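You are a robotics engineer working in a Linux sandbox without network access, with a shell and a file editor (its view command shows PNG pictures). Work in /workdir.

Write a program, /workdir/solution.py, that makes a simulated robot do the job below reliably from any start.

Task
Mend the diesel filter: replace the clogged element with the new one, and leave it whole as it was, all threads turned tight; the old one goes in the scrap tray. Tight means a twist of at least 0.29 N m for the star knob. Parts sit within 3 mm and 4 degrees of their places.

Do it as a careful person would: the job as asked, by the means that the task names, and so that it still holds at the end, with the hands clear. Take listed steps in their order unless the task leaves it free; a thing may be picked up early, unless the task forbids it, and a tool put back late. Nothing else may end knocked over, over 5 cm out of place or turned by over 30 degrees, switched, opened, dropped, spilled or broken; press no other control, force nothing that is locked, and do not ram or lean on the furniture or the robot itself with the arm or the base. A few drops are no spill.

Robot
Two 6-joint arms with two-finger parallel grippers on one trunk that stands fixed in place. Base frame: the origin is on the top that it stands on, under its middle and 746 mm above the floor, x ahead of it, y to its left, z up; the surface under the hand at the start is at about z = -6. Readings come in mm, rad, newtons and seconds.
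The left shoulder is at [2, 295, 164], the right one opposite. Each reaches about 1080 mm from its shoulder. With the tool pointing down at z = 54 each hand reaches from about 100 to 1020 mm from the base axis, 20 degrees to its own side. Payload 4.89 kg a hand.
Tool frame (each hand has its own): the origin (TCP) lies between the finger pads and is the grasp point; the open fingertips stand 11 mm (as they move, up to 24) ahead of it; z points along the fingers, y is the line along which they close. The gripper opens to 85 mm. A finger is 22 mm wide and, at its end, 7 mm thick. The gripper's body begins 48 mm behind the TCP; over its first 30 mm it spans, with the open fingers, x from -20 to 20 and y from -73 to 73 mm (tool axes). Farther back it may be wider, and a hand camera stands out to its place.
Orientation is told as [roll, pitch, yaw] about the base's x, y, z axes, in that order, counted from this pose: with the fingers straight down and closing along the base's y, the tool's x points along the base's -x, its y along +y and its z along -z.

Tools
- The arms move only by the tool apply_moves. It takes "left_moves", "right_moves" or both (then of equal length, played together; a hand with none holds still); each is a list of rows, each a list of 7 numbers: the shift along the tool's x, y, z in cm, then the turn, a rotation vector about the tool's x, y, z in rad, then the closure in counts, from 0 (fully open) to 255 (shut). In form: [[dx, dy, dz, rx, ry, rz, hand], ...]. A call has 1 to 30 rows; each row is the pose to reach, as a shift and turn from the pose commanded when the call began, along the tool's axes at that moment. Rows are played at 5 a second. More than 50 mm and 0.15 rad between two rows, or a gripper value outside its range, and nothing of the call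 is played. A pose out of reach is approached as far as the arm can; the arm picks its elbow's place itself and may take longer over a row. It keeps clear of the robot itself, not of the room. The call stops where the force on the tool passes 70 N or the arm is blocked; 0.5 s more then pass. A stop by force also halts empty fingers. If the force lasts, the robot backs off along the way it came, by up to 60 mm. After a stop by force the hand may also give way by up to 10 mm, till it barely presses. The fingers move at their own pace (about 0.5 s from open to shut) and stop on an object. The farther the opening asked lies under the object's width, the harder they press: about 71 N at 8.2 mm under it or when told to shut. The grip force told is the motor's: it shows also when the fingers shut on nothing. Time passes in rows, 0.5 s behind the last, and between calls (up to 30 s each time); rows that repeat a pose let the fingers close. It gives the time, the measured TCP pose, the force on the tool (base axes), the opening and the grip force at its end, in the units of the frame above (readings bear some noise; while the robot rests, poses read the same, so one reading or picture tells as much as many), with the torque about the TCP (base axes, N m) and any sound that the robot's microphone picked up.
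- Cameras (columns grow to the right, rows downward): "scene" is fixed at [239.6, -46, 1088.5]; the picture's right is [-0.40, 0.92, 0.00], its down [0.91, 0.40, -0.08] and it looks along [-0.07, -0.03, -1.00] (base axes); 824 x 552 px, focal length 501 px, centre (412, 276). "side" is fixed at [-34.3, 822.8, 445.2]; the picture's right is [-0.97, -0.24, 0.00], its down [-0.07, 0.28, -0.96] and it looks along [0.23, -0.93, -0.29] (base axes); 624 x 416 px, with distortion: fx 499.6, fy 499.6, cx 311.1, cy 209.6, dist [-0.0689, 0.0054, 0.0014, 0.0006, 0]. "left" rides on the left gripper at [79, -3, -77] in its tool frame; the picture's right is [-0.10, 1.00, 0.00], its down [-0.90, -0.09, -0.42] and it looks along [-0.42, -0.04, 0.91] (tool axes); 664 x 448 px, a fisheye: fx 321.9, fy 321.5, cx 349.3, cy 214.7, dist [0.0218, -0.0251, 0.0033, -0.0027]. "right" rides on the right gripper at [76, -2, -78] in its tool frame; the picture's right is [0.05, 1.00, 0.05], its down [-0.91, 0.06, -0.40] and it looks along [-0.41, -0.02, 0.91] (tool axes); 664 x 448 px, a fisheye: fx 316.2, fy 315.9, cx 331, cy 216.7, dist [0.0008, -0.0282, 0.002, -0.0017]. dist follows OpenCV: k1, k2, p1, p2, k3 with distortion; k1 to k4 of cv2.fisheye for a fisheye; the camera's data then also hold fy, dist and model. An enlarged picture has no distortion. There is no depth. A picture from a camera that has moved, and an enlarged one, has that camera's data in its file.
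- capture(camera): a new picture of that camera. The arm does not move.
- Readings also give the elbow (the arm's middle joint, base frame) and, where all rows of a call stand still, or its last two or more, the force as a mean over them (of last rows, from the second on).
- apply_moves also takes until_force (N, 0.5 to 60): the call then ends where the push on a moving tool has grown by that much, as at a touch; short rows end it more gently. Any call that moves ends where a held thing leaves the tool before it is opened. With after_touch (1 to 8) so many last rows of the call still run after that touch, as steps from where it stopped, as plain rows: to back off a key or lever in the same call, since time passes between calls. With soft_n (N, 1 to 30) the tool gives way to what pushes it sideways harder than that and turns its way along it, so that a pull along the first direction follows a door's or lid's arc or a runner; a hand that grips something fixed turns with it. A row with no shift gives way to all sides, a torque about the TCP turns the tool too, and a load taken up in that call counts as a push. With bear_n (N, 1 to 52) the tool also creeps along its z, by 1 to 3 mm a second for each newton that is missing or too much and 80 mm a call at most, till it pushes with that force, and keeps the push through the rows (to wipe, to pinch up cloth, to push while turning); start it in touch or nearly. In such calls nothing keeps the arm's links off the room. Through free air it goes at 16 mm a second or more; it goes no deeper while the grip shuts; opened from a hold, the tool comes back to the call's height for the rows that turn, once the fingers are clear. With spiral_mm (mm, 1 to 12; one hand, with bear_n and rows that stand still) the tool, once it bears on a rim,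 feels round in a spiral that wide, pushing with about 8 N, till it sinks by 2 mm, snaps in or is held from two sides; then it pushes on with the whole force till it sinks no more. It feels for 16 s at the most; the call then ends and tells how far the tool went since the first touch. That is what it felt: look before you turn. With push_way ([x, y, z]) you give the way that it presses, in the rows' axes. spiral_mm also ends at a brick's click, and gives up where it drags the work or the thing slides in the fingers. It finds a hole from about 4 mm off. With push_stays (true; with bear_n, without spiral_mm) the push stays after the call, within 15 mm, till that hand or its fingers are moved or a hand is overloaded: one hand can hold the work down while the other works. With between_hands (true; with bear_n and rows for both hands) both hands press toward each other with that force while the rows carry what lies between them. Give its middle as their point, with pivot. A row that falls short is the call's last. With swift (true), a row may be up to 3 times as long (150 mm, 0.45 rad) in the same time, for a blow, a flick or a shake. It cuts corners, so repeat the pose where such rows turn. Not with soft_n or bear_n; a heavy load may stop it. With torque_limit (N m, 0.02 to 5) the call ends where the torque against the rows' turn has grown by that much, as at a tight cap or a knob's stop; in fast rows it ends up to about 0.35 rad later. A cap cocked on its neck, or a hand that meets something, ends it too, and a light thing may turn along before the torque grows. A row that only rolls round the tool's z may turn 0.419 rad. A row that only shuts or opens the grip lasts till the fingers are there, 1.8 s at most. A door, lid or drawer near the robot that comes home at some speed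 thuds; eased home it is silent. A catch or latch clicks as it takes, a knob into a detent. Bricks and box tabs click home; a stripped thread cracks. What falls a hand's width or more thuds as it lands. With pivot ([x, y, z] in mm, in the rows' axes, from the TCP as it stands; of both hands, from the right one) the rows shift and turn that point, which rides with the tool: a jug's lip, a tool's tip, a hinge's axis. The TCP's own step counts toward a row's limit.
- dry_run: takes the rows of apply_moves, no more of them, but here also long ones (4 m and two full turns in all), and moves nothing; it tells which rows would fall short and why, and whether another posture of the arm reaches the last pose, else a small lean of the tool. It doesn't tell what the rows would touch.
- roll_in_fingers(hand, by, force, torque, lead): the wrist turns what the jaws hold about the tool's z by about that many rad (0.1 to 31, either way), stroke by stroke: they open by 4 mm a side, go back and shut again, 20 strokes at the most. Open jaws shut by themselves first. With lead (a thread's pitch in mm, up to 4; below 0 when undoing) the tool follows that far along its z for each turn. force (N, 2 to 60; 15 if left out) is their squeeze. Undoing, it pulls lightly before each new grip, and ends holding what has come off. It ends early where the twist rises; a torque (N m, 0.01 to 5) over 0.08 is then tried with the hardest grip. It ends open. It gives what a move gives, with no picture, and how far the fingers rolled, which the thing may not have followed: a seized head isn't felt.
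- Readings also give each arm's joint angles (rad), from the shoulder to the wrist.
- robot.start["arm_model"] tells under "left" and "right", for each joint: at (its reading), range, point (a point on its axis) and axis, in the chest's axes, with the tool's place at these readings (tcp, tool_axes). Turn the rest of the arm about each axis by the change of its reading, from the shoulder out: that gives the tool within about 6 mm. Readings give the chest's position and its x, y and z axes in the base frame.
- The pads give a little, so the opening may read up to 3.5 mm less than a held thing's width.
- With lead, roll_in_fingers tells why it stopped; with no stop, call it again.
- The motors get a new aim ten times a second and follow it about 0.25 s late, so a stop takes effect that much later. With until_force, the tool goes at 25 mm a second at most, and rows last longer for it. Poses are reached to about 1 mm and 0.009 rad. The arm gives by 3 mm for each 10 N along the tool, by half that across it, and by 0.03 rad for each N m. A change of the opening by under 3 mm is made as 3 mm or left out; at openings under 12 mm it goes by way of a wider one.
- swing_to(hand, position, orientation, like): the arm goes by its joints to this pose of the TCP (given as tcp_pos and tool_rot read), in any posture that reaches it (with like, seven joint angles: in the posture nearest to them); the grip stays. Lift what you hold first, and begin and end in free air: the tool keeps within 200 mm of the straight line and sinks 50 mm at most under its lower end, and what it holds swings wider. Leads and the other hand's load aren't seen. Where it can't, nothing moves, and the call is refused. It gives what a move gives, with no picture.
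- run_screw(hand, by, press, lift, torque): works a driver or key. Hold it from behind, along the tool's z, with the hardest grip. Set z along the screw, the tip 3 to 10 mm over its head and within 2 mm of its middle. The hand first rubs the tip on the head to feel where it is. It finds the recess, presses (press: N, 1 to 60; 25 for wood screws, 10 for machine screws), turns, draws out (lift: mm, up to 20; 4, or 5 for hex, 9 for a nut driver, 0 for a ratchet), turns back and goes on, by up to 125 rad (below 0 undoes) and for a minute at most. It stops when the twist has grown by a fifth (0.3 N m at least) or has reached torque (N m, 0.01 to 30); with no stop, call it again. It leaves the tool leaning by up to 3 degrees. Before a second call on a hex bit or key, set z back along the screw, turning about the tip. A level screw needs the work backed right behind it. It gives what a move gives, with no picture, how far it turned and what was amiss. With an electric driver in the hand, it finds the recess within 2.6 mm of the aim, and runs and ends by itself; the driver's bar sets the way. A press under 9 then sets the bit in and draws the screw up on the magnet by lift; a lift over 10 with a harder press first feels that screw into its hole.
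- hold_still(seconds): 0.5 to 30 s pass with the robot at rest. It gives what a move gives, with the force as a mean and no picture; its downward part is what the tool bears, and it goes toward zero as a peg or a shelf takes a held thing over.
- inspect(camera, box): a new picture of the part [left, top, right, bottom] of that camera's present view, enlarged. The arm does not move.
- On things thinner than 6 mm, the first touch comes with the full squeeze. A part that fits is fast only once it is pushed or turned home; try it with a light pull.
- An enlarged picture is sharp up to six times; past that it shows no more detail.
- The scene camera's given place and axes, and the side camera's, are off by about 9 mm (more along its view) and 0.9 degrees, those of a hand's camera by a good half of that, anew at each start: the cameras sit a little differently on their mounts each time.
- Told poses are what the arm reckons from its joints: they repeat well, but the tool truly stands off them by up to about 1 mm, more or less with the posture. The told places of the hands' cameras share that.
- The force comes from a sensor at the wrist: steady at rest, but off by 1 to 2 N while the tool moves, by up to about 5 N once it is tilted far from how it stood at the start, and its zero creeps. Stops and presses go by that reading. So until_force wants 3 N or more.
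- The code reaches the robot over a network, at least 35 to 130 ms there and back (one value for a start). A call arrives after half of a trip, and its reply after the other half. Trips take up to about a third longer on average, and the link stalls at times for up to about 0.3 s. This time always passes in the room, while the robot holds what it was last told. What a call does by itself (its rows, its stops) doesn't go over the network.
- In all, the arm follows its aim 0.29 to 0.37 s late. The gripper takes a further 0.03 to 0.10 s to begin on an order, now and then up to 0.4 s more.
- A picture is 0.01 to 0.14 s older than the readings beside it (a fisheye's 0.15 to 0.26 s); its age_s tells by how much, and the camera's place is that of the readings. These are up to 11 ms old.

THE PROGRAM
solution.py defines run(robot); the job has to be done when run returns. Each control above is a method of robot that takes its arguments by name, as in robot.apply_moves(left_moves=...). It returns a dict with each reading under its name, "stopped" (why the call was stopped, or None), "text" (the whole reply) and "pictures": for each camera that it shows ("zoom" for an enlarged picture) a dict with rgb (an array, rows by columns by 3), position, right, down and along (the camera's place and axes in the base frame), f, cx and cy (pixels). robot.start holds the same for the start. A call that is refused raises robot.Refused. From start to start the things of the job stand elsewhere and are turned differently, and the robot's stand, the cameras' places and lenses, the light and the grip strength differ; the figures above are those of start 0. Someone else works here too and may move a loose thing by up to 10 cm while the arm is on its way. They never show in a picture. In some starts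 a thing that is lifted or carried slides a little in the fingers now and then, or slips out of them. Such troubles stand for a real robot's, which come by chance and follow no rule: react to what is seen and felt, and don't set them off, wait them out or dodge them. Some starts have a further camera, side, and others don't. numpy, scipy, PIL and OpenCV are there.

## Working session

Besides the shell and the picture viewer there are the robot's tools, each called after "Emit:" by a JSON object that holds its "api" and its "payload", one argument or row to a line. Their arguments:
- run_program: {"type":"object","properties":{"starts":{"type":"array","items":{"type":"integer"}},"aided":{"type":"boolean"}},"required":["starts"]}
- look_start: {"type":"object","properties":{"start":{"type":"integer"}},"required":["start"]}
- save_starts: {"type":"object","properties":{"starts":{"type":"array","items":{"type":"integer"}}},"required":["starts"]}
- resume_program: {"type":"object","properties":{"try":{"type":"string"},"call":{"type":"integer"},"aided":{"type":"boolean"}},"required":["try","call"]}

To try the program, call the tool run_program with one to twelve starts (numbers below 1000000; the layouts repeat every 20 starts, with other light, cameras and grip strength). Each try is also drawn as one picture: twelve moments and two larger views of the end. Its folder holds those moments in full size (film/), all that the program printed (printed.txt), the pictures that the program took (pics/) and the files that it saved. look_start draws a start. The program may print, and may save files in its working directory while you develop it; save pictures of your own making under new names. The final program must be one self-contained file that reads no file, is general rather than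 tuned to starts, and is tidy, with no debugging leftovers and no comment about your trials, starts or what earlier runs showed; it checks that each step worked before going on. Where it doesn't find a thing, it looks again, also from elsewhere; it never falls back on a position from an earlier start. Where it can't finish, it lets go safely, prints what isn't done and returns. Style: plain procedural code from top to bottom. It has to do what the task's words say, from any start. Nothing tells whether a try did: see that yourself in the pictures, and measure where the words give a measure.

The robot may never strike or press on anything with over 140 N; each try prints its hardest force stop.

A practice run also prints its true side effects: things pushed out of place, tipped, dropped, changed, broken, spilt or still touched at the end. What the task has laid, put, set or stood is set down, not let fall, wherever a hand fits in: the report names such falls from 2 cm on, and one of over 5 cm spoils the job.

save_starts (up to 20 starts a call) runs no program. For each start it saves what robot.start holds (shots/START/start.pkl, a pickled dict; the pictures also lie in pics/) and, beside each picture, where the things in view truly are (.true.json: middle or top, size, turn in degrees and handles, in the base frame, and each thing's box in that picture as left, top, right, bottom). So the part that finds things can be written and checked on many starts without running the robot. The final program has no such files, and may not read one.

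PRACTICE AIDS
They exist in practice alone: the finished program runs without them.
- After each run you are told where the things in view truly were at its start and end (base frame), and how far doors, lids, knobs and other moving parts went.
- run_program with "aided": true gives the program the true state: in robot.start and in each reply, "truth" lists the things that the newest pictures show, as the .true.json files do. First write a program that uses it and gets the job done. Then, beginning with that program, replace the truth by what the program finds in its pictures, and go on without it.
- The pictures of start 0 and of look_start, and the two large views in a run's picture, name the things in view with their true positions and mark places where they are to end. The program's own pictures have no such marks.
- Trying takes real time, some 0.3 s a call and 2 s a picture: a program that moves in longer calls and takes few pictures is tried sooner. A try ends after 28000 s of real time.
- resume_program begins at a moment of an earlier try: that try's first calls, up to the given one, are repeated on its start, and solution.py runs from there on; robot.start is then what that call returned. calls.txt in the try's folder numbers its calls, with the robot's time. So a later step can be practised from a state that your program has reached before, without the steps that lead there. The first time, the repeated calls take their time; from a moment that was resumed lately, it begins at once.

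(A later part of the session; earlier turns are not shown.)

```bash
cd /workdir && ls && cat dev/build.sh && cat dev/tail.py && wc -l src/*.py && cat src/10_shapes.py
```

```text
dev
pics
runs
shots
solution.py
src
start0
#!/bin/bash
# build.sh final | dev [run call] ; EXTRA=file adds an experiment
cd /workdir
cat src/*.py > solution.py
if [ "$1" = dev ]; then
  [ -n "$EXTRA" ] && cat $EXTRA >> solution.py
  cat dev/tail.py >> solution.py
  if [ -n "$2" ]; then echo "_REPLAY = ('$2', $3)" >> solution.py; else echo "_REPLAY = None" >> solution.py; fi
fi
python3 -c "import ast;ast.parse(open('solution.py').read())" && wc -l solution.py


# ======== development wrapper
import sys, pickle, traceback, time, copy, glob, os
np.set_printoptions(precision=2, suppress=True, linewidth=250)
_N = {'housing': 'diesel filter housing', 'old element': 'clogged element', 'new element': 'element', 'cover': 'filter cover', 'knob': 'star knob', 'tray': 'scrap tray'}
_D = {'depth': 0, 'log': [], 'truth': {}, 'n': 0, 'now': {}}
def _say(*a):
    print('%3d %5.0f' % (_D['n'], S['reply']['time_s'] if 'reply' in S else 0), ' ' * _D['depth'], *a, file=_D['out'])
def _true(name):
    t = _D['now'].get(_N[name])
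    return np.array([*t['centre'][:2], t['foot_top_z'][0]]) if t else np.full(3, np.nan)
class _Robot:
    def __init__(self, robot, replay):
        self.robot, self.Refused, self.replay = robot, robot.Refused, replay
        self.start = self.note('start', {}, replay[0]['reply'] if replay else robot.start)
    def note(self, kind, kw, r):
        r = dict(r); light = dict(r)
        light['pictures'] = {k: {a: b for a, b in v.items() if a != 'rgb'} for k, v in r.get('pictures', {}).items()}
        e = {'kind': kind, 'reply': light, 'n': _D['n'], 'label': [f.name for f in traceback.extract_stack() if f.name in _TRACED]}
        if kind == 'capture':
            _D['now'] = {t['name']: t for t in r.get('truth') or []}
            e.update(S=copy.deepcopy({k: v for k, v in S.items() if k not in ('robot', 'room')}), truth=_D['now'], camera=kw['camera'])
        elif kind != 'start':
            h = S['hand']; o = {k: v for k, v in kw.items() if 'moves' not in k and k != 'pivot'}
            more = ' | '.join(l for l in r['text'].split('\n') if not l.startswith(('left_', 'right_', 'chest', 'time_s', 'truth')) and 'joints allow' not in l)
            _say('.', len(kw.get(h + '_moves', [])), o or '', r[h + '_tcp_pos'], r[h + '_tool_rot'], 'F', r[h + '_force'], 'Tz', r[h + '_wrist_torque'][2], 'w', r[h + '_width'], r[h + '_grip_force'], more[:260])
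        _D['log'].append(e); r.pop('truth', None)
        return r
    def __getattr__(self, kind):
        def f(**kw):
            _D['n'] += 1
            if _D['n'] < len(self.replay):
                e = self.replay[_D['n']]; assert e['kind'] == kind, ('replay differs', _D['n']); r = e['reply']
                if kind == 'capture':
                    r['pictures'][kw['camera']]['rgb'] = cv2.imread(e['file'])[..., ::-1].copy()
            else:
                r = getattr(self.robot, kind)(**kw)
            return self.note(kind, kw, r)
        return f
def _detail(name, a, r):
    if name == 'see_filter': return S['stack'], r, S['housing'], 'err', S['housing'] - _true('housing')
    if name == 'see_loose': return a[1], r, *((S['places'][a[1]][0], S['places'][a[1]][1][:, 2], 'err', S['places'][a[1]][0] - _true(a[1])) if r else (_D['now'].get(_N[a[1]]),))
    if name == 'see_held': return S['held'], r, S['in hand'][0], 'lean', np.degrees(S['in hand'][1][:2, 2]), 'err', (held_pose()[0] - _true(S['held'])) @ hand_pose()[1], _D['now'].get(_N[S['held']], {}).get('tilt')
    if name == 'see_tray': return r, r and S['tray'] - _true('tray')
    if name == 'see_knob_on_stud': return (r and 'gap %.1f' % (r[0][2] - seat_of('knob')[2]), 'true', _true('knob')[2], 'plate', _D['now'].get(_N['housing'], {}).get('yaw'), 'knob', _D['now'].get(_N['knob'], {}).get('yaw'))
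    if name == 'search': return [round(float(f[0]), 2) for f in r],
    if name == 'fit_camera': return r[0][:3], np.degrees(r[0][3:6]), 'f %.4f' % r[0][6], r[1], 'err', r[1] - _true('housing'), 'scale %.4f' % r[3], 'rel %.4f' % (r[3] * 169 / _D['now'].get(_N['housing'], {'size': [np.nan]})['size'][0])
    if name == 'lower_onto': return r, 'gap %.1f' % (held_pose()[0][2] - a[0][2])
    if name in ('free_spot', 'see_plate_turn'): return r,
_RESULT = 'see_filter see_loose see_held see_tray see_knob_on_stud search fit_camera lower_onto free_spot see_plate_turn'.split()
_TRACED = _RESULT + 'survey calibrate move_part take pick_up grip_seated lift_off set_down lay_aside scrap mount grip_knob unscrew screw_down tighten find_filter find_tray find_loose stand_clear stand_up turn_over park'.split()
def _wrap(name, f):
    def g(*a, **k):
        if name not in _RESULT: _say('>', name, *[x for x in a if isinstance(x, (str, float))])
        _D['depth'] += 1
        try:
            r = f(*a, **k)
        except BaseException as e:
            if not getattr(e, 'told', 0): _say('!!', name, repr(e)); print(_D['n'], '!!', name, repr(e)[:110]); e.told = 1
            raise
        finally:
            _D['depth'] -= 1
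        if name in _RESULT: _say('=', name, *_detail(name, a, r))
        return r
    return g
for _name in _TRACED:
    if _name in globals(): globals()[_name] = _wrap(_name, globals()[_name])
def _recorded(run):
    log = pickle.load(open(f'/workdir/runs/{run}/log.pkl', 'rb'))
    fs = sorted((f for f in glob.glob(f'/workdir/runs/{run}/pics/*.png') if '/000_' not in f), key=lambda f: int(f.split('/')[-1].split('_')[0]))
    caps = [e for e in log if e['kind'] == 'capture']
    for e, f in zip(caps[::-1], fs[::-1]): e['file'] = f
    return log
_run = run
def run(robot):
    _D['out'] = open('out.txt', 'w', buffering=1)
    t = time.process_time()
    try:
        _run(_Robot(robot, _recorded(_REPLAY[0])[:_REPLAY[1] + 1] if _REPLAY else []))
    finally:
        pickle.dump(_D['log'], open('log.pkl', 'wb'))
        if 'room' in S: np.save('room.npy', S['room'])
        print('calls', _D['n'], 'cpu %.0f' % (time.process_time() - t))
  184 src/10_shapes.py
  279 src/20_vision.py
  131 src/30_motion.py
  243 src/40_finding.py
  332 src/50_handling.py
 1169 total
"""Replace the diesel filter's element.

The knob and the cover are taken off and laid aside, the clogged element goes
to the scrap tray, and the new element, the cover and the knob go on in turn.
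Things are found by fitting their outlines to the hand camera's pictures.
Lengths are in mm, angles in rad, in the base frame unless said otherwise.
"""
import cv2
import numpy as np
from scipy.optimize import least_squares
from scipy.spatial.transform import Rotation

X, Y, Z = np.eye(3)
UPRIGHT = np.eye(3)
LOBE = 2 * np.pi / 7

# What the program has learnt so far about the robot and the work.
S = {}


class Failed(Exception):
    """A step cannot be finished."""


class Slipped(Exception):
    """The held part has left the fingers."""


def turned(vector):
    return Rotation.from_rotvec(vector).as_matrix()


def turn_of(matrix):
    return Rotation.from_matrix(matrix).as_rotvec()


def length(v):
    return np.linalg.norm(v, axis=-1)


def unit(v):
    return v / (length(v)[..., None] + 1e-9)


def wrapped(angle, period=2 * np.pi):
    return (angle + period / 2) % period - period / 2


def toward(angle):
    return np.stack([np.cos(angle), np.sin(angle), 0 * angle], -1)


def bearing(v):
    return np.arctan2(v[1], v[0])


def at_height(p, z):
    return np.array([p[0], p[1], z])


def grid(xs, ys, zs):
    return np.stack(np.meshgrid(xs, ys, zs, indexing='ij'), -1).astype(float)


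# ---------------------------------------------------------------- shapes
# A shape stands on its origin with its axis along z, at nominal size.
#   edges: rows of point and tangent
#   solids: rows of lower z, upper z, lower radius, upper radius, bore radius
#   spots: rows of point, outward normal and colour

TABLE, RED, GOLD, LIGHT, GREY, DARK, OTHER = range(7)


def ring(radius, z):
    a = np.linspace(0, 2 * np.pi, int(np.clip(1.3 * radius, 12, 48)), endpoint=False)
    return np.hstack([radius * toward(a) + z * Z, toward(a + np.pi / 2)])


def line(a, b, n):
    t = (np.arange(n)[:, None] + 1) / (n + 1)
    return np.hstack([a + t * (b - a), np.tile(unit(b - a), (n, 1))])


def star(radius, z):
    rows = []
    for k in range(7):
        corners = [(radius - dent) * toward(a + k * LOBE) + z * Z
                   for dent, a in ((0, 0.091), (3.9, 0.370), (3.9, 0.527), (0, 0.807))]
        rows += [line(a, b, n) for a, b, n in zip(corners, corners[1:], (3, 1, 3))]
    return np.vstack(rows)


def rectangle(half_x, half_y, z):
    c = np.array([[half_x, half_y, z], [-half_x, half_y, z],
                  [-half_x, -half_y, z], [half_x, -half_y, z]])
    return np.vstack([line(c[k - 1], c[k], 14) for k in range(4)])


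def spots(radius, z, facing, colour):
    """Spots round a ring that face up (1), down (-1) or outward (0)."""
    out = toward(np.linspace(0, 2 * np.pi, 10, endpoint=False))
    normal = out * (facing == 0) + facing * Z
    return np.hstack([radius * out + z * Z, normal, np.full((10, 1), colour)])


def make_shape(edges, solids, spot_rows, symmetry=0.0):
    solids = np.array(solids, float)
    return {'edges': np.vstack(edges), 'solids': solids, 'spots': np.vstack(spot_rows),
            'height': solids[:, 1].max(), 'radius': solids[:, 2:4].max(), 'symmetry': symmetry}


def element_shape(cap, paper):
    return make_shape(
        [ring(27.8, 83.3), ring(27.9, 80.8), ring(8.8, 83.3), ring(27.5, 0), ring(8.8, 0)],
        [(0, 83.3, 27, 27, 0)],
        [spots(19, 84, 1, cap), spots(4, 84, 1, DARK), spots(19, 0, -1, cap),
         spots(4, 0, -1, DARK), spots(27, 22, 0, paper), spots(27, 62, 0, paper)])


SHAPES = {
    'housing': make_shape(
        [ring(34.4, 94.4), ring(44.6, 87.3), ring(3, 161)],
        [(83, 87, 44.4, 44.4, 34.5), (87, 94, 39, 38, 34.7), (35, 161, 3, 3, 0)],
        [spots(41, 90, 1, GREY), spots(22, 93, 1, GREY), spots(60, 8, 1, OTHER)]),
    'plate': make_shape(
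        [rectangle(84.5, 74.5, 8)], [(110, 126, 47, 47, 0)], [spots(60, 8, 1, OTHER)], np.pi),
    'old element': element_shape(GREY, DARK),
    'new element': element_shape(LIGHT, GOLD),
    'cover': make_shape(
        [ring(44.6, 0.5), ring(43.6, 32.9), ring(37.75, 39.8), ring(19.85, 39.8),
         ring(17.2, 56.3), ring(4.15, 55.8)],
        [(0, 32.9, 44.6, 43.7, 0), (32.9, 39.8, 43.6, 37.7, 0), (39.8, 55.8, 17.8, 17.2, 0)],
        [spots(11, 55.5, 1, GREY), spots(26, 39.5, 1, GREY), spots(39, 39.5, 1, GREY),
         spots(44, 12, 0, GREY), spots(15, 0, -1, GREY), spots(38, 0, -1, GREY)]),
    'knob': make_shape(
        [star(20.45, 23.8), star(21.1, 9), ring(4.3, 23.2)],
        [(0, 9, 11, 11, 0), (9, 23.8, 17.6, 17.6, 0)],
        [spots(9, 23.8, 1, RED), spots(15, 23.8, 1, RED), spots(17, 15, 0, RED),
         spots(15, 9, -1, RED), spots(8, 0, -1, GOLD)], LOBE),
}

# Height of each part's foot over the housing's foot when it is in place.
SEATS = {'housing': 0.0, 'old element': 34.0, 'new element': 34.0, 'cover': 86.5, 'knob': 142.3}


def stacked(names, knob_edges=False):
    """One shape for the housing with these parts in their seats."""
    edges, solids, spot_rows = [], [], []
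    for name in ['housing'] + names:
        shape, z = SHAPES[name], SEATS[name]
        if name != 'knob' or knob_edges:
            edges.append(shape['edges'] + [0, 0, z, 0, 0, 0])
        solids.append(shape['solids'] + [z, z, 0, 0, 0])
        spot_rows.append(shape['spots'] + [0, 0, z, 0, 0, 0, 0])
    solids, spot_rows = np.vstack(solids), np.vstack(spot_rows)
    open_spots = ~shadowed(solids, spot_rows[:, :3] + 2 * spot_rows[:, 3:6], 1000 * Z)
    return make_shape(edges, solids, [spot_rows[open_spots]], LOBE if knob_edges else 0.0)


def shadowed(solids, points, eye):
    """Which points the solids hide from the eye (all in the shape's frame)."""
    steps = np.concatenate([np.arange(1.5, 20, 1.5), np.arange(20, 130, 4)])
    rays = points[:, None] + unit(eye - points)[:, None] * steps[:, None]
    radius, z = length(rays[..., :2]), rays[..., 2]
    hit = np.zeros(len(points), bool)
    for z0, z1, r0, r1, bore in solids:
        outer = r0 + (r1 - r0) * (z - z0) / (z1 - z0)
        hit |= ((z > z0) & (z < z1) & (radius < outer - 0.05) & (radius >= bore)).any(1)
    return hit


def outline(shape, p, R, eye):
    """The edges and side contours of a shape that show from the eye."""
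    eye = (eye - p) @ R / S['scale']
    rows = [shape['edges']]
    for z0, z1, r0, r1, _ in shape['solids']:
        if z1 - z0 > 20 and 10 < r0 < length(eye[:2]) - 25:
            for side in (-1, 1):
                out = toward(bearing(eye) + side * np.arccos(r0 / length(eye[:2])))
                rows.append(line(r0 * out + z0 * Z, r1 * out + z1 * Z, int((z1 - z0) / 6)))
    rows = np.vstack(rows)
    return rows[~shadowed(shape['solids'], rows[:, :3], eye)]
```

```bash
cd /workdir && cat src/20_vision.py src/30_motion.py
```

```text
# ---------------------------------------------------------------- pictures

def project(view, points):
    """Pixels of points in a fisheye picture; far outside it if out of sight."""
    q = (points - view['eye']) @ view['axes'].T
    r = np.hypot(q[..., 0], q[..., 1]) + 1e-9
    t = np.arctan2(r, q[..., 2])
    k1, k2, k3, k4 = view['dist']
    t2 = t * t
    bent = np.where(t < 1.4, t * (1 + t2 * (k1 + t2 * (k2 + t2 * (k3 + t2 * k4)))), 2 * t)
    return view['centre'] + view['focal'] * q[..., :2] * (bent / r)[..., None]


def lookup(image, pixels, *channel):
    u = np.clip(np.rint(pixels[..., 0]).astype(int), 0, image.shape[1] - 1)
    v = np.clip(np.rint(pixels[..., 1]).astype(int), 0, image.shape[0] - 1)
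    return image[(v, u, *channel)]


def camera_of(picture, fix):
    """The camera's geometry with a fix: shift, turn and change of focal length."""
    axes = np.array([picture['right'], picture['down'], picture['along']])
    return {'eye': picture['position'] + fix[:3] @ axes, 'axes': turned(fix[3:6]).T @ axes,
            'focal': np.array([picture['f'], picture['fy']]) * (1 + fix[6]),
            'centre': np.array([picture['cx'], picture['cy']]), 'dist': picture['dist']}


def tip_reach(width):
    """How far the fingertips stand ahead of the TCP at this opening."""
    return 24 - 13 * (max(width, 0) / 85) ** 2.7


def blank_out(view, points):
    hull = cv2.convexHull(project(view, points.reshape(-1, 3)).astype(np.int32))
    cv2.fillConvexPoly(view['seen'], hull, 0)
    cv2.polylines(view['seen'], [hull], True, 0, 5)


def ramp(value, low, high):
    return np.clip((value - low) / (high - low), 0, 1)


def colour_maps(image, seen):
    """How well each pixel fits each colour, judged against the blue table."""
    r, g, b = np.moveaxis(cv2.GaussianBlur(image, (0, 0), 1.0), 2, 0)
    total = r + g + b + 12
    blue, green = (b - r) / total, (2 * g - r - b) / total
    lit = (seen > 0) & (total > 100)
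    table = lit & (blue >= np.percentile(blue[lit], 60))
    warm = np.median(blue[table]) - blue
    green_off = np.abs(green - np.median(green[table]))
    bright = total / np.median(total[table])
    hue = (g - b) / (np.maximum(r - b, 0) + 4)
    is_table = ramp(np.abs(warm), 0.075, 0.045) * ramp(green_off, 0.10, 0.06) * ramp(bright, 0.2, 0.35)
    vivid = ramp(-blue, 0.10, 0.20) * ramp(warm, 0.22, 0.32)
    red = ramp(warm, 0.18, 0.26) * ramp((r - g) / total, 0.06, 0.11)
    gold = vivid * ramp(hue, 0.3, 0.45)
    grey = (1 - is_table) * (1 - vivid) * ramp(green - np.median(green[table]), 0.14, 0.06)
    light = (1 - is_table) * (1 - vivid) * ramp(bright, 0.75, 1.0)
    return np.stack([is_table, red, gold, light, grey, ramp(bright, 0.65, 0.4), 1 - is_table], -1)


def edge_directions(image):
    """Cosine and sine of twice the edge normal's angle, fading out at the noise level."""
    gx, gy = cv2.Sobel(image, -1, 1, 0) / 8, cv2.Sobel(image, -1, 0, 1) / 8
    xx, xy, yy = (cv2.GaussianBlur((a * b).sum(2), (0, 0), 0.8)
                  for a, b in ((gx, gx), (gx, gy), (gy, gy)))
    noise = float(np.median(xx + yy)) + 0.05
    return np.stack([xx - yy, 2 * xy], -1) / (xx + yy + 3 * noise)[..., None], np.sqrt(noise)


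def make_view(picture, fix, tcp, tool, width):
    view = camera_of(picture, fix)
    image = cv2.GaussianBlur(picture['rgb'].astype(np.float32), (0, 0), 0.8)
    v, u = np.indices(image.shape[:2])
    in_circle = length(np.stack([u, v], -1) - view['centre']) < 0.475 * image.shape[1]
    view['seen'] = np.pad(in_circle[3:-3, 3:-3], 3).astype(np.uint8)
    tip, half = tip_reach(width), width / 2
    for side in (-1, 1):
        for xs, ys, zs in (((-11, 11), (half + 0.5, half + 8), (tip - 40, tip)),
                           ((-15, 15), (half - 2, half + 26), (tip - 66, tip - 40)),
                           ((-20, 20), (0, half + 30), (-70, tip - 66))):
            box = grid(np.linspace(*xs, 3), side * np.linspace(*ys, 4), np.linspace(*zs, 4))
            blank_out(view, tcp + box @ tool.T)
    view['directions'], view['noise'] = edge_directions(image)
    view.update(picture=picture, image=image, colours=colour_maps(image, view['seen']))
    return view


# ---------------------------------------------------------------- fitting

def placed(rows, p, R):
    """Points and directions of a shape's rows at a pose."""
    return p + S['scale'] * rows[:, :3] @ R.T, rows[:, 3:6] @ R.T


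def pixels_and_normals(view, points, tangents):
    pixels = project(view, points)
    along = unit(project(view, points + 0.3 * tangents) - pixels)
    return pixels, along[:, ::-1] * [1, -1]


def seen_mean(values, weights, least):
    """Weighted mean that falls off when less than the least weight is in sight."""
    return (values * weights).sum(-1) / np.maximum(weights.sum(-1), least + 1e-6)


def colour_scores(view, shape, places, R):
    """How well the colours fit the shape at each of the places."""
    points, normals = placed(shape['spots'], places[:, None], R)
    facing = ramp((unit(view['eye'] - points) * normals).sum(-1), 0.15, 0.4)
    pixels = project(view, points)
    fits = lookup(view['colours'], pixels, shape['spots'][:, 6].astype(int))
    return seen_mean(fits, facing * lookup(view['seen'], pixels), 0.6 * facing.sum(-1))


def clear_around(view, shape, places, R):
    """The share of bare table seen round the shape at each of the places."""
    middle = places + R[:, 2] * shape['height'] * S['scale'] / 2
    size = 1.15 * np.hypot(shape['radius'], shape['height'] / 2) + 4
    radius = size * view['focal'][0] / length(middle - view['eye'])
    circle = toward(np.linspace(0, 2 * np.pi, 12, endpoint=False))[:, :2]
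    pixels = project(view, middle)[:, None] + radius[:, None, None] * circle
    return seen_mean(lookup(view['colours'], pixels, TABLE), lookup(view['seen'], pixels), 4)


def edge_scores(view, shape, places, R):
    """How well the picture's edges line up with the shape at each of some nearby places."""
    middle = places.mean(0)
    rows = outline(shape, middle, R, view['eye'])
    points, tangents = placed(rows[::1 + len(rows) // 130], middle, R)
    _, n = pixels_and_normals(view, points, tangents)
    wanted = np.stack([n[:, 0] ** 2 - n[:, 1] ** 2, 2 * n[:, 0] * n[:, 1]], -1)
    pixels = project(view, points + (places - middle)[:, None])
    fits = (lookup(view['directions'], pixels) * wanted).sum(-1)
    return seen_mean(fits, lookup(view['seen'], pixels), 0.55 * len(points))


def nearest_edges(view, points, tangents, reach):
    """For each outline point the best edge across it: pixel, normal and weight."""
    pixels, normals = pixels_and_normals(view, points, tangents)
    offsets = np.arange(-reach - 1.5, reach + 1.6, 0.5)
    across = pixels[:, None] + normals[:, None] * offsets[:, None]
    along = (normals[:, ::-1] * [1, -1])[:, None]
    profile = sum(cv2.remap(view['image'], (across + k * along).astype(np.float32), None,
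                            cv2.INTER_LINEAR, borderMode=cv2.BORDER_REPLICATE)
                  for k in (-1.2, 0, 1.2)) / 3
    slope = length(profile[:, 2:] - profile[:, :-2])
    before, here, after = slope[:, :-2], slope[:, 1:-1], slope[:, 2:]
    offsets = offsets[2:-2]
    merit = np.sqrt(here) * (here >= before) * (here > after) * np.exp(-0.7 * (offsets / reach) ** 2)
    best = np.arange(len(points)), merit.argmax(1)
    bend = before[best] - 2 * here[best] + after[best] - 1e-6
    shift = offsets[best[1]] + 0.25 * np.clip((before[best] - after[best]) / bend, -1, 1)
    weight = ramp(here[best] / view['noise'], 0.9, 3.0) * (merit[best] > 0) * lookup(view['seen'], pixels)
    return pixels + normals * shift[:, None], normals, weight


def misfit(view, points, edges):
    pixels, normals, weight = edges
    return ((project(view, points) - pixels) * normals).sum(1) * weight


def quality(view, shape, p, R):
    """From 0 to about 0.9: how surely the picture shows the shape at this pose."""
    points, tangents = placed(outline(shape, p, R, view['eye']), p, R)
    pixels, _, weight = nearest_edges(view, points, tangents, 2.0)
    own = project(view, points)
    close = seen_mean(ramp(length(pixels - own), 2.0, 1.0) * (weight > 0.15),
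                      lookup(view['seen'], own), 0.55 * len(points))
    edges = (close + edge_scores(view, shape, p[None], R)[0]) / 2
    return edges * ramp(colour_scores(view, shape, p[None], R)[0], 0.1, 0.7)


def refine(view, shape, p, R, freedom, axes=UPRIGHT):
    """Settle a pose on the picture's edges; freedom is the play along the axes and about them."""
    freedom = np.array(freedom, float)
    top = R[:, 2] * shape['height'] * S['scale']

    def pose(x):
        turn = turned(axes @ (x[3:] * freedom[3:]))
        return p + axes @ (x[:3] * freedom[:3]) + top - turn @ top, turn @ R

    x = np.zeros(6)
    for reach in (3.5, 2.5, 2.0, 1.5):
        rows = outline(shape, *pose(x), view['eye'])
        edges = nearest_edges(view, *placed(rows, *pose(x)), reach)
        x = least_squares(lambda y: np.append(misfit(view, placed(rows, *pose(y))[0], edges), y),
                          x, loss='soft_l1', f_scale=0.6, max_nfev=8).x
    return pose(x)


def best_of(view, shape, poses, shifts):
    """Of these poses, each moved by each of the shifts, the one that lines up best."""
    tries = []
    for p, R in poses:
        scores = edge_scores(view, shape, p + shifts, R)
        tries.append((scores.max(), p + shifts[scores.argmax()], R))
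    return max(tries, key=lambda t: t[0])[1:]


def settle(view, shape, p, R, span, turns=(0.0,), play=0.3):
    """The best pose within a span sideways, some turns about z and a play in height."""
    middle = R[:, 2] * shape['height'] * S['scale'] / 2
    ray = p + middle + abs(middle[2]) * Z - view['eye']
    step = 2.0 * max(length(ray), 90) / view['focal'][0]
    offsets = np.linspace(-span, span, 2 * int(span / step) + 3)
    shifts = grid(offsets, offsets, [0]).reshape(-1, 3)
    if play > 1:
        depths = np.linspace(-3 * play, 3 * play, 2 * int(play / step) + 3)
        p, R = best_of(view, shape, [(p + d * unit(ray), R) for d in depths], shifts)
    spins = [turned(angle * Z) for angle in turns]
    p, R = best_of(view, shape, [(p + middle - A @ middle, A @ R) for A in spins], shifts)
    p, R = refine(view, shape, p, R, [4, 4, play, 0, 0, 0.2 if len(turns) > 1 else 0])
    return quality(view, shape, p, R), p, R


def turns_for(shape, R):
    """The turns about z to try for a shape in this attitude: coarse ones and fine ones."""
    if abs(R[2, 2]) < 0.99:
        return np.linspace(0, 2 * np.pi, 18, endpoint=False), np.linspace(-0.24, 0.24, 7)
    if shape['symmetry']:
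        return [0.0], np.linspace(-0.5, 0.5, 10, endpoint=False) * shape['symmetry']
    return [0.0], [0.0]


def search(view, shape, centre, span, R=UPRIGHT, play=0.3):
    """Likely poses of a shape within a span of the centre, at its height, best first."""
    step = shape['radius'] / 7
    offsets = np.arange(-span, span + step, step)
    middles = centre + grid(offsets, offsets, [0]).reshape(-1, 3)
    half = shape['height'] * S['scale'] / 2
    pixels = project(view, middles + R[2, 2] * half * Z)
    middles = middles[(lookup(view['colours'], pixels, TABLE) < 0.7) & (lookup(view['seen'], pixels) > 0)]
    if not len(middles):
        return []
    coarse, fine = turns_for(shape, R)
    attitudes = [turned(angle * Z) @ R for angle in coarse]
    feet = [middles - at_height(A[:, 2] * half, 0) for A in attitudes]
    scores = np.array([colour_scores(view, shape, f, A) for f, A in zip(feet, attitudes)])
    scores *= 0.7 + 0.3 * clear_around(view, shape, feet[0], attitudes[0])
    found = []
    while len(found) < 8 and scores.max() > 0.42 and all(f[0] < 0.75 for f in found):
        k, i = np.unravel_index(scores.argmax(), scores.shape)
        found.append(settle(view, shape, feet[k][i], attitudes[k], 2.2 * step, fine, play))
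        scores[:, length(middles - middles[i]) < 3 * step] = 0
    return sorted(found, key=lambda f: -f[0])


def fit_camera(views, shape, poses):
    """Fit the camera's fix, the shape's pose and the parts' size to several views of it.

    Each view comes with the pose at which the shape appears in it. A knob on top
    of the shape may sit short of tight, so its height is fitted too.
    """
    p, R = poses[0]
    spread = np.array([5, 5, 6, 0.01, 0.01, 0.01, 0.01, 30, 30, 30, 0.3, 0.1, 1])
    rows = [outline(shape, *pose, view['eye']) for view, pose in zip(views, poses)]
    edges = [nearest_edges(view, *placed(r, *pose), 2.5) for view, r, pose in zip(views, rows, poses)]

    def model(x):
        y = x * spread
        A = turned(y[10] * Z) @ R
        cameras = [{**view, **camera_of(view['picture'], y[:7])} for view in views]
        return [(camera, *placed(r * np.repeat([1 + y[11], 1], 3),
                                 p + y[7:10] + y[12] * Z * (r[:, 2:3] > SEATS['knob']), A))
                for camera, r in zip(cameras, rows)]

    def errors(x):
        return np.concatenate([misfit(c, points, e) for (c, points, _), e in zip(model(x), edges)] + [x])

    x = np.zeros(len(spread))
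    for reach in (3.0, 2.5, 2.0, 1.5, 1.5):
        x = least_squares(errors, x, loss='soft_l1', f_scale=0.6, max_nfev=20).x
        edges = [nearest_edges(*fitted, reach) for fitted in model(x)]
    y = x * spread
    return y[:7], p + y[7:10], turned(y[10] * Z) @ R, S['scale'] * (1 + y[11])


# ---------------------------------------------------------------- moving

DOWN = np.diag([-1.0, 1.0, -1.0])
STILL = np.zeros(6)


def reading(name):
    return S['reply'][S['hand'] + '_' + name]


def hand_pose():
    tool = Rotation.from_euler('xyz', reading('tool_rot')).as_matrix() @ DOWN
    return np.array(reading('tcp_pos'), float), tool


def use(hand):
    S['hand'], S['opening'] = hand, 85
    S['aims'].setdefault(hand, hand_pose())


def held_pose():
    tcp, tool = hand_pose()
    p, R = S['in hand']
    return tcp + tool @ p, tool @ R


def pointing_down(yaw):
    return turned(yaw * Z) @ DOWN


def yaw_of(tool):
    A = tool @ DOWN
    return np.arctan2(A[1, 0] - A[0, 1], A[0, 0] + A[1, 1])


def heading(p):
    """The hand's yaw over a place when its wrist is in the middle of its range."""
    d = p - S['bases'][S['hand']]
    sideways = 136 if S['hand'] == 'left' else -136
    return bearing(d) + np.arcsin(sideways / max(length(d[:2]), 150))


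def play(rows, **options):
    """Play rows of shift and turn at the present opening; tell why they stopped, if they did."""
    closure = int(np.clip(3 * (85 - S['opening']), 0, 255))
    moves = [row + [closure] for row in (np.array(rows) / [10, 10, 10, 1, 1, 1]).tolist()]
    S['reply'] = S['robot'].apply_moves(**{S['hand'] + '_moves': moves}, **options)
    # Rows count from the commanded pose, which the readings show only to the arm's resolution.
    (p, R), (tcp, tool) = S['aims'][S['hand']], hand_pose()
    shift, turn = p + R @ rows[-1][:3] - tcp, turn_of(R @ turned(rows[-1][3:]) @ tool.T)
    S['aims'][S['hand']] = (tcp + 0.8 * np.clip(shift, -0.6, 0.6),
                            turned(0.8 * np.clip(turn, -0.005, 0.005)) @ tool)
    if S['held'] and reading('width') < S['held width'] - 4:
        S['held'] = None
        raise Slipped
    return S['reply']['stopped']


def set_opening(opening):
    S['opening'] = opening
    play([STILL])


def path(start, end, step):
    """Poses from one pose to another, round the arm's base and within the wrist's range."""
    base, ends = S['bases'][S['hand']], []
    for p, tool in (start, end):
        middle = heading(p - 240 * tool[:, 2])
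        yaw = middle + wrapped(yaw_of(tool) - middle)
        lean = turn_of(tool @ pointing_down(yaw).T)
        ends.append(np.array([length((p - base)[:2]), bearing(p - base), p[2], yaw, *lean]))
    change = ends[1] - ends[0]
    way = length(change[:3] * [1, max(ends[0][0], ends[1][0]), 1])
    count = int(max(way / step, (abs(change[3]) + length(change[4:])) / 0.13)) + 1
    return [(at_height(base + e[0] * toward(e[1]), e[2]), turned(e[4:]) @ pointing_down(e[3]))
            for e in np.linspace(*ends, count + 1)[1:]]


def reach(p, tool, step=40, **options):
    """Move toward a pose; tell why the hand stopped on the way, if it did."""
    for _ in range(12):
        tcp, axes = S['aims'][S['hand']]
        poses = path((tcp, axes), (p, tool), step)
        rows = [np.append((q - tcp) @ axes, turn_of(axes.T @ A)) for q, A in poses[:23]]
        stopped = play(rows + rows[-1:], **options)
        if stopped or len(rows) == len(poses):
            return stopped
    return 'out of reach'


def go(p, tool, **options):
    """Move to a pose through free air."""
    stopped = reach(p, tool, **options)
    tcp, axes = hand_pose()
    if stopped or length(tcp - p) > 6 or length(turn_of(axes.T @ tool)) > 0.05:
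        raise Failed(f'the hand did not get to {p.round()}: {stopped or "out of reach"}')


def clear_height():
    """The height of the TCP at which the hand and its load pass over the filter."""
    hanging = length(S['in hand'][0]) if S['held'] else 0
    return S['table'] + 175 * S['scale'] + 15 + max(hanging, 24)


def rise():
    tcp, tool = hand_pose()
    if tcp[2] < clear_height() - 3:
        go(at_height(tcp, clear_height()), tool, step=20)


def travel(p, tool):
    """Rise, cross over and come down to a pose, feeling for anything in the way."""
    rise()
    go(at_height(p, max(p[2], clear_height())), tool)
    if p[2] < clear_height():
        go(p, tool, until_force=8)


def roll(angle):
    """Turn the open hand about its own axis."""
    play(np.linspace(STILL, np.append([0, 0, 0], angle * Z), int(abs(angle) / 0.4) + 2)[1:])


def park():
    """Swing the arm outward and back, out of the other arm's way."""
    tcp, tool = hand_pose()
    go(at_height(tcp, 400), tool)
    aside = at_height(S['bases'][S['hand']] + 500 * toward(2.42 if S['hand'] == 'left' else -2.42), 400)
    go(aside, pointing_down(heading(aside)))
```

```bash
cd /workdir && cat src/40_finding.py
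```

```text
# ---------------------------------------------------------------- finding things

SURE = 0.6
CELL = 5
CELLS = grid(np.arange(-200, 750, CELL), np.arange(-650, 650, CELL), [0])[:, :, 0]

# Places to overlook the table from: x, y and the wrist's angle.
LOOKOUTS = [(310, 170, 0.0), (300, -50, 0.0), (260, -230, 0.0),
            (390, -160, 0.9), (200, -150, -0.6), (380, 60, -0.9)]


def look():
    picture = S['robot'].capture(camera=S['hand'])['pictures'][S['hand']]
    return make_view(picture, S['fixes'][S['hand']], *hand_pose(), reading('width'))


def look_out(x, y, wrist):
    p = np.array([x, y, 370.0])
    travel(p, pointing_down(heading(p) + wrist))
    return look()


def without_load(view):
    """The view with the held part blanked out."""
    view = {**view, 'seen': view['seen'].copy()}
    if S['held']:
        for z0, z1, r0, r1, _ in SHAPES[S['held']]['solids']:
            blank_out(view, placed(np.vstack([ring(r0 + 3, z0), ring(r1 + 3, z1)]), *held_pose())[0])
    return view


def map_room(views):
    """Map how far each cell of the table is from the nearest thing (below 0 inside it)."""
    bare, seen = 0.0, 0.0
    for view in views:
        pixels = project(view, CELLS + S['table'] * Z)
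        sure = lookup(view['seen'], pixels) * (unit(view['eye'] - CELLS)[..., 2] > 0.55)
        bare, seen = bare + sure * lookup(view['colours'], pixels, TABLE), seen + sure
    free = cv2.medianBlur((bare > 0.4 + 0.15 * seen).astype(np.uint8), 5)
    for name, (p, _) in S['places'].items():
        free[length((CELLS - p)[..., :2]) < SHAPES[name]['radius'] + 25] = 1
    S['room'] = CELL * (cv2.distanceTransform(free, cv2.DIST_L2, 5)
                        - cv2.distanceTransform(1 - free, cv2.DIST_L2, 5))


def room_at(points, own=None):
    """The distance from places on the table to the nearest thing but the named part."""
    room = lookup(S['room'], (points - CELLS[0, 0])[..., 1::-1] / CELL)
    things = [(p, SHAPES[name]['radius']) for name, (p, _) in S['places'].items() if name != own]
    for p, radius in things + [(S['housing'], 85), (S['tray'], 85)]:
        room = np.minimum(room, length((points - p)[..., :2]) - radius)
    return room


def roomy_yaw(p, own):
    """The yaw at which the hand and its camera have the most room over a place."""
    outposts = np.array([[0, 45, 0], [0, -45, 0], [0, 75, 0], [0, -75, 0], [65, 0, 0], [100, 0, 0]])

    def merit(wrist):
        room = room_at(p + outposts @ pointing_down(heading(p) + wrist).T, own)
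        return np.minimum(room, 30).mean() - 2 * abs(wrist)

    return heading(p) + max(np.linspace(-2.6, 2.6, 27), key=merit)


def free_spot(own, tried):
    """A bare spot near the filter that the arm reaches with ease."""
    distance = length((CELLS - S['bases']['left'])[..., :2])
    merit = (np.minimum(room_at(CELLS, own), 125) - 0.1 * length(CELLS - S['housing'])
             - 0.5 * np.maximum(np.abs(distance - 545) - 195, 0) - np.maximum(170 - CELLS[..., 0], 0))
    for p in tried:
        merit[length(CELLS - p) < 50] -= 100
    return at_height(CELLS.reshape(-1, 3)[merit.argmax()], S['table'])


def see_tray(view):
    """Note where the view shows the scrap tray; tell whether it does."""
    pixels = project(view, CELLS + (S['table'] + 30) * Z)
    vivid = lookup(view['colours'], pixels)[..., [RED, GOLD]].max(-1) * lookup(view['seen'], pixels)
    patches, _ = cv2.findContours(cv2.medianBlur((vivid > 0.5).astype(np.uint8), 3),
                                  cv2.RETR_EXTERNAL, cv2.CHAIN_APPROX_SIMPLE)
    for patch in sorted(patches, key=cv2.contourArea, reverse=True):
        (v, u), sides, _ = cv2.minAreaRect(patch)
        middle = CELLS[0, 0] + [CELL * u, CELL * v, S['table'] + 4]
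        if (105 < CELL * min(sides) and CELL * max(sides) < 230 and middle[0] > 50
                and cv2.contourArea(patch) > 0.5 * sides[0] * sides[1]):
            S['tray'] = middle
            return True
    return False


def see_filter(view, *stacks):
    """Note where the housing is and which of these stacks is on it; tell whether the view shows that."""
    view = without_load(view)
    for span in (12, 130):
        found = [(score, p, stack) for stack in stacks
                 for score, p, _ in search(view, stacked(stack), S['housing'], span, play=0)[:1]
                 if score > SURE and ('knob' not in stack or see_knob_on_stud(view, p))]
        if found:
            _, S['housing'], S['stack'] = max(found, key=lambda f: f[0] + ('knob' in f[2]))
            return True
    return False


def see_knob_on_stud(view, housing):
    """The knob's pose on the stud, or None if the view does not show it there."""
    shape, seat = SHAPES['knob'], housing + SEATS['knob'] * S['scale'] * Z
    poses = [(seat, turned(angle * Z)) for angle in turns_for(shape, UPRIGHT)[1]]
    p, R = best_of(view, shape, poses, np.arange(-3, 12, 0.5)[:, None] * Z)
    p, R = refine(view, shape, p, R, [0, 0, 2, 0, 0, 0.2])
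    loosely = refine(view, shape, p, R, [1, 1, 1, 0.03, 0.03, 0.1])
    return (p, R) if quality(view, shape, *loosely) > 0.5 else None


def see_plate_turn(view):
    """The yaw of the housing's foot plate, up to half turns."""
    poses = [(S['housing'], turned(angle * Z)) for angle in np.arange(0, np.pi, 0.02)]
    return bearing(best_of(view, SHAPES['plate'], poses, np.arange(-2, 3)[:, None] * Z)[1][:, 0])


def see_loose(view, name, centre, span):
    """Note where the view shows a loose part near a place; tell whether it does."""
    found = search(view, SHAPES[name], at_height(centre, S['table']), span)
    if found and found[0][0] > SURE:
        S['places'][name] = found[0][1:]
        return True
    return False


def see_held(view):
    """Note how the held part has slid or swung between the pads; tell whether the view shows it."""
    shape, (tcp, tool), (p, R) = SHAPES[S['held']], hand_pose(), held_pose()
    pads = tcp + 12 * tool[:, 2]
    fits = []
    for span, leans in ((3, [0.0]), (14, np.linspace(-0.4, 0.4, 17))):
        offsets = np.arange(-span, span + 0.1, 0.66)
        swings = [turned(lean * tool[:, 1]) for lean in leans]
        pose = best_of(view, shape, [(pads + A @ (p - pads), A @ R) for A in swings],
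                       grid(offsets, [-0.7, 0, 0.7], offsets).reshape(-1, 3) @ tool.T)
        pose = refine(view, shape, *pose, [3, 0.5, 3, 0, 0.05 if len(leans) > 1 else 0, 0.03], tool)
        fits.append((quality(view, shape, *pose), *pose))
    slid, swung = fits
    has_swung = length(swung[2][:, 2] - R[:, 2]) > 0.035 and swung[0] > slid[0]
    score, p, R = swung if has_swung or swung[0] > slid[0] + 0.15 else slid
    if score > 0.5:
        S['in hand'] = (p - tcp) @ tool, tool.T @ R
    return score > 0.5


def seat_of(name):
    return S['housing'] + SEATS[name] * S['scale'] * Z


def look_down_on(p, yaw):
    """Look at a place from just beyond it, where neither fingers nor load hide it."""
    tool = pointing_down(yaw)
    travel(at_height(p - 50 * tool[:, 0], clear_height() + 10), tool)
    return look()


def find_filter(*stacks):
    """Look at the filter, note which of these stacks of parts is on it and give the view."""
    for wrist in (0.0, 0.8, -0.8, 1.6):
        view = look_down_on(S['housing'], heading(S['housing']) + wrist)
        if see_filter(view, *stacks):
            return view
    raise Failed('the filter is not seen as it should be')


def find_tray():
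    """Look at the tray from above till it is seen twice in the same place."""
    for lookout in LOOKOUTS:
        before = S['tray']
        if not see_tray(without_load(look_down_on(before, heading(before)))):
            see_tray(without_load(look_out(*lookout)))
        elif length(S['tray'] - before) < 20:
            return
    raise Failed('the scrap tray is not found')


def find_loose(name):
    """Look for a loose part from over its last place, then from elsewhere."""
    if name in S['places']:
        p = S['places'][name][0]
        travel(at_height(p, clear_height()), pointing_down(roomy_yaw(p, name)))
        if see_loose(look(), name, p, 140):
            return
    for lookout in LOOKOUTS:
        if see_loose(look_out(*lookout), name, hand_pose()[0], 380):
            return
    raise Failed(f'the {name} is not found')


def calibrate(shape, view, pose):
    """Circle over a shape that one view shows, fit the camera to it and give the views and its place."""
    views, poses, (p, R), scale = [view], [pose], pose, S['scale']
    top = p + shape['height'] * scale * Z
    ray = top - view['eye']
    top = view['eye'] + ray * (S['table'] + shape['height'] * scale - view['eye'][2]) / ray[2]
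    for wrist, lean, aim in ((0.0, (0, 0, 0), (0, 0, 130)), (1.2, (0, 0.25, 0), (0, 0, 75)),
                             (1.2, (-0.25, 0, 0), (0, 0, 55)), (0.3, (0, 0, 0), (20, 60, 50)),
                             (-0.3, (0, 0, 0), (20, -60, 50)), (-1.2, (0.25, 0, 0), (0, 0, 55)),
                             (-1.2, (0, -0.25, 0), (0, 0, 55)), (0.0, (0, 0, 0), (0, 0, 35))):
        tool = pointing_down(heading(top) + wrist) @ turned(lean)
        go(top - tool @ aim, tool)
        view = look()
        found = search(view, shape, top - shape['height'] * S['scale'] * Z, 40, R, play=9)
        if found and found[0][0] > 0.5:
            views.append(view)
            poses.append(found[0][1:])
            fix, p, R, scale = fit_camera(views, shape, poses)
            top = p + shape['height'] * scale * Z
    if len(views) < 6:
        raise Failed('the filter is not seen from enough sides')
    S['fixes'][S['hand']], S['scale'] = fix, scale
    views = [{**view, **camera_of(view['picture'], fix)} for view in views]
    if min(quality(view, shape, p, R) for view in views[1:]) < 0.45:
        raise Failed('the views of the filter do not agree')
    return views, p


def survey():
    """Find the filter, the tray and the new element, and map the bare table."""
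    shape, views, sightings = stacked(S['stack'], knob_edges=True), [], []
    for lookout in LOOKOUTS:
        views.append(look_out(*lookout))
        found = search(views[-1], shape, at_height(hand_pose()[0], S['table']), 330, play=9)
        sightings += [(f[0], views[-1], f[1:]) for f in found if f[0] > 0.55]
        if sightings and len(views) >= 3:
            break
    else:
        raise Failed('the filter is not found')
    close_views, S['housing'] = calibrate(shape, *max(sightings, key=lambda s: s[0])[1:])
    S['table'], S['plate turn'] = S['housing'][2], see_plate_turn(close_views[1])
    views = [{**view, **camera_of(view['picture'], S['fixes']['left'])} for view in views]
    if not (any(see_tray(view) for view in views + close_views)
            or any(see_tray(look_out(*lookout)) for lookout in LOOKOUTS[::-1])):
        raise Failed('the scrap tray is not found')
    if not any(see_loose(view, 'new element', view['eye'], 400) for view in views[::-1]):
        find_loose('new element')
    map_room(views + close_views[1:])
```

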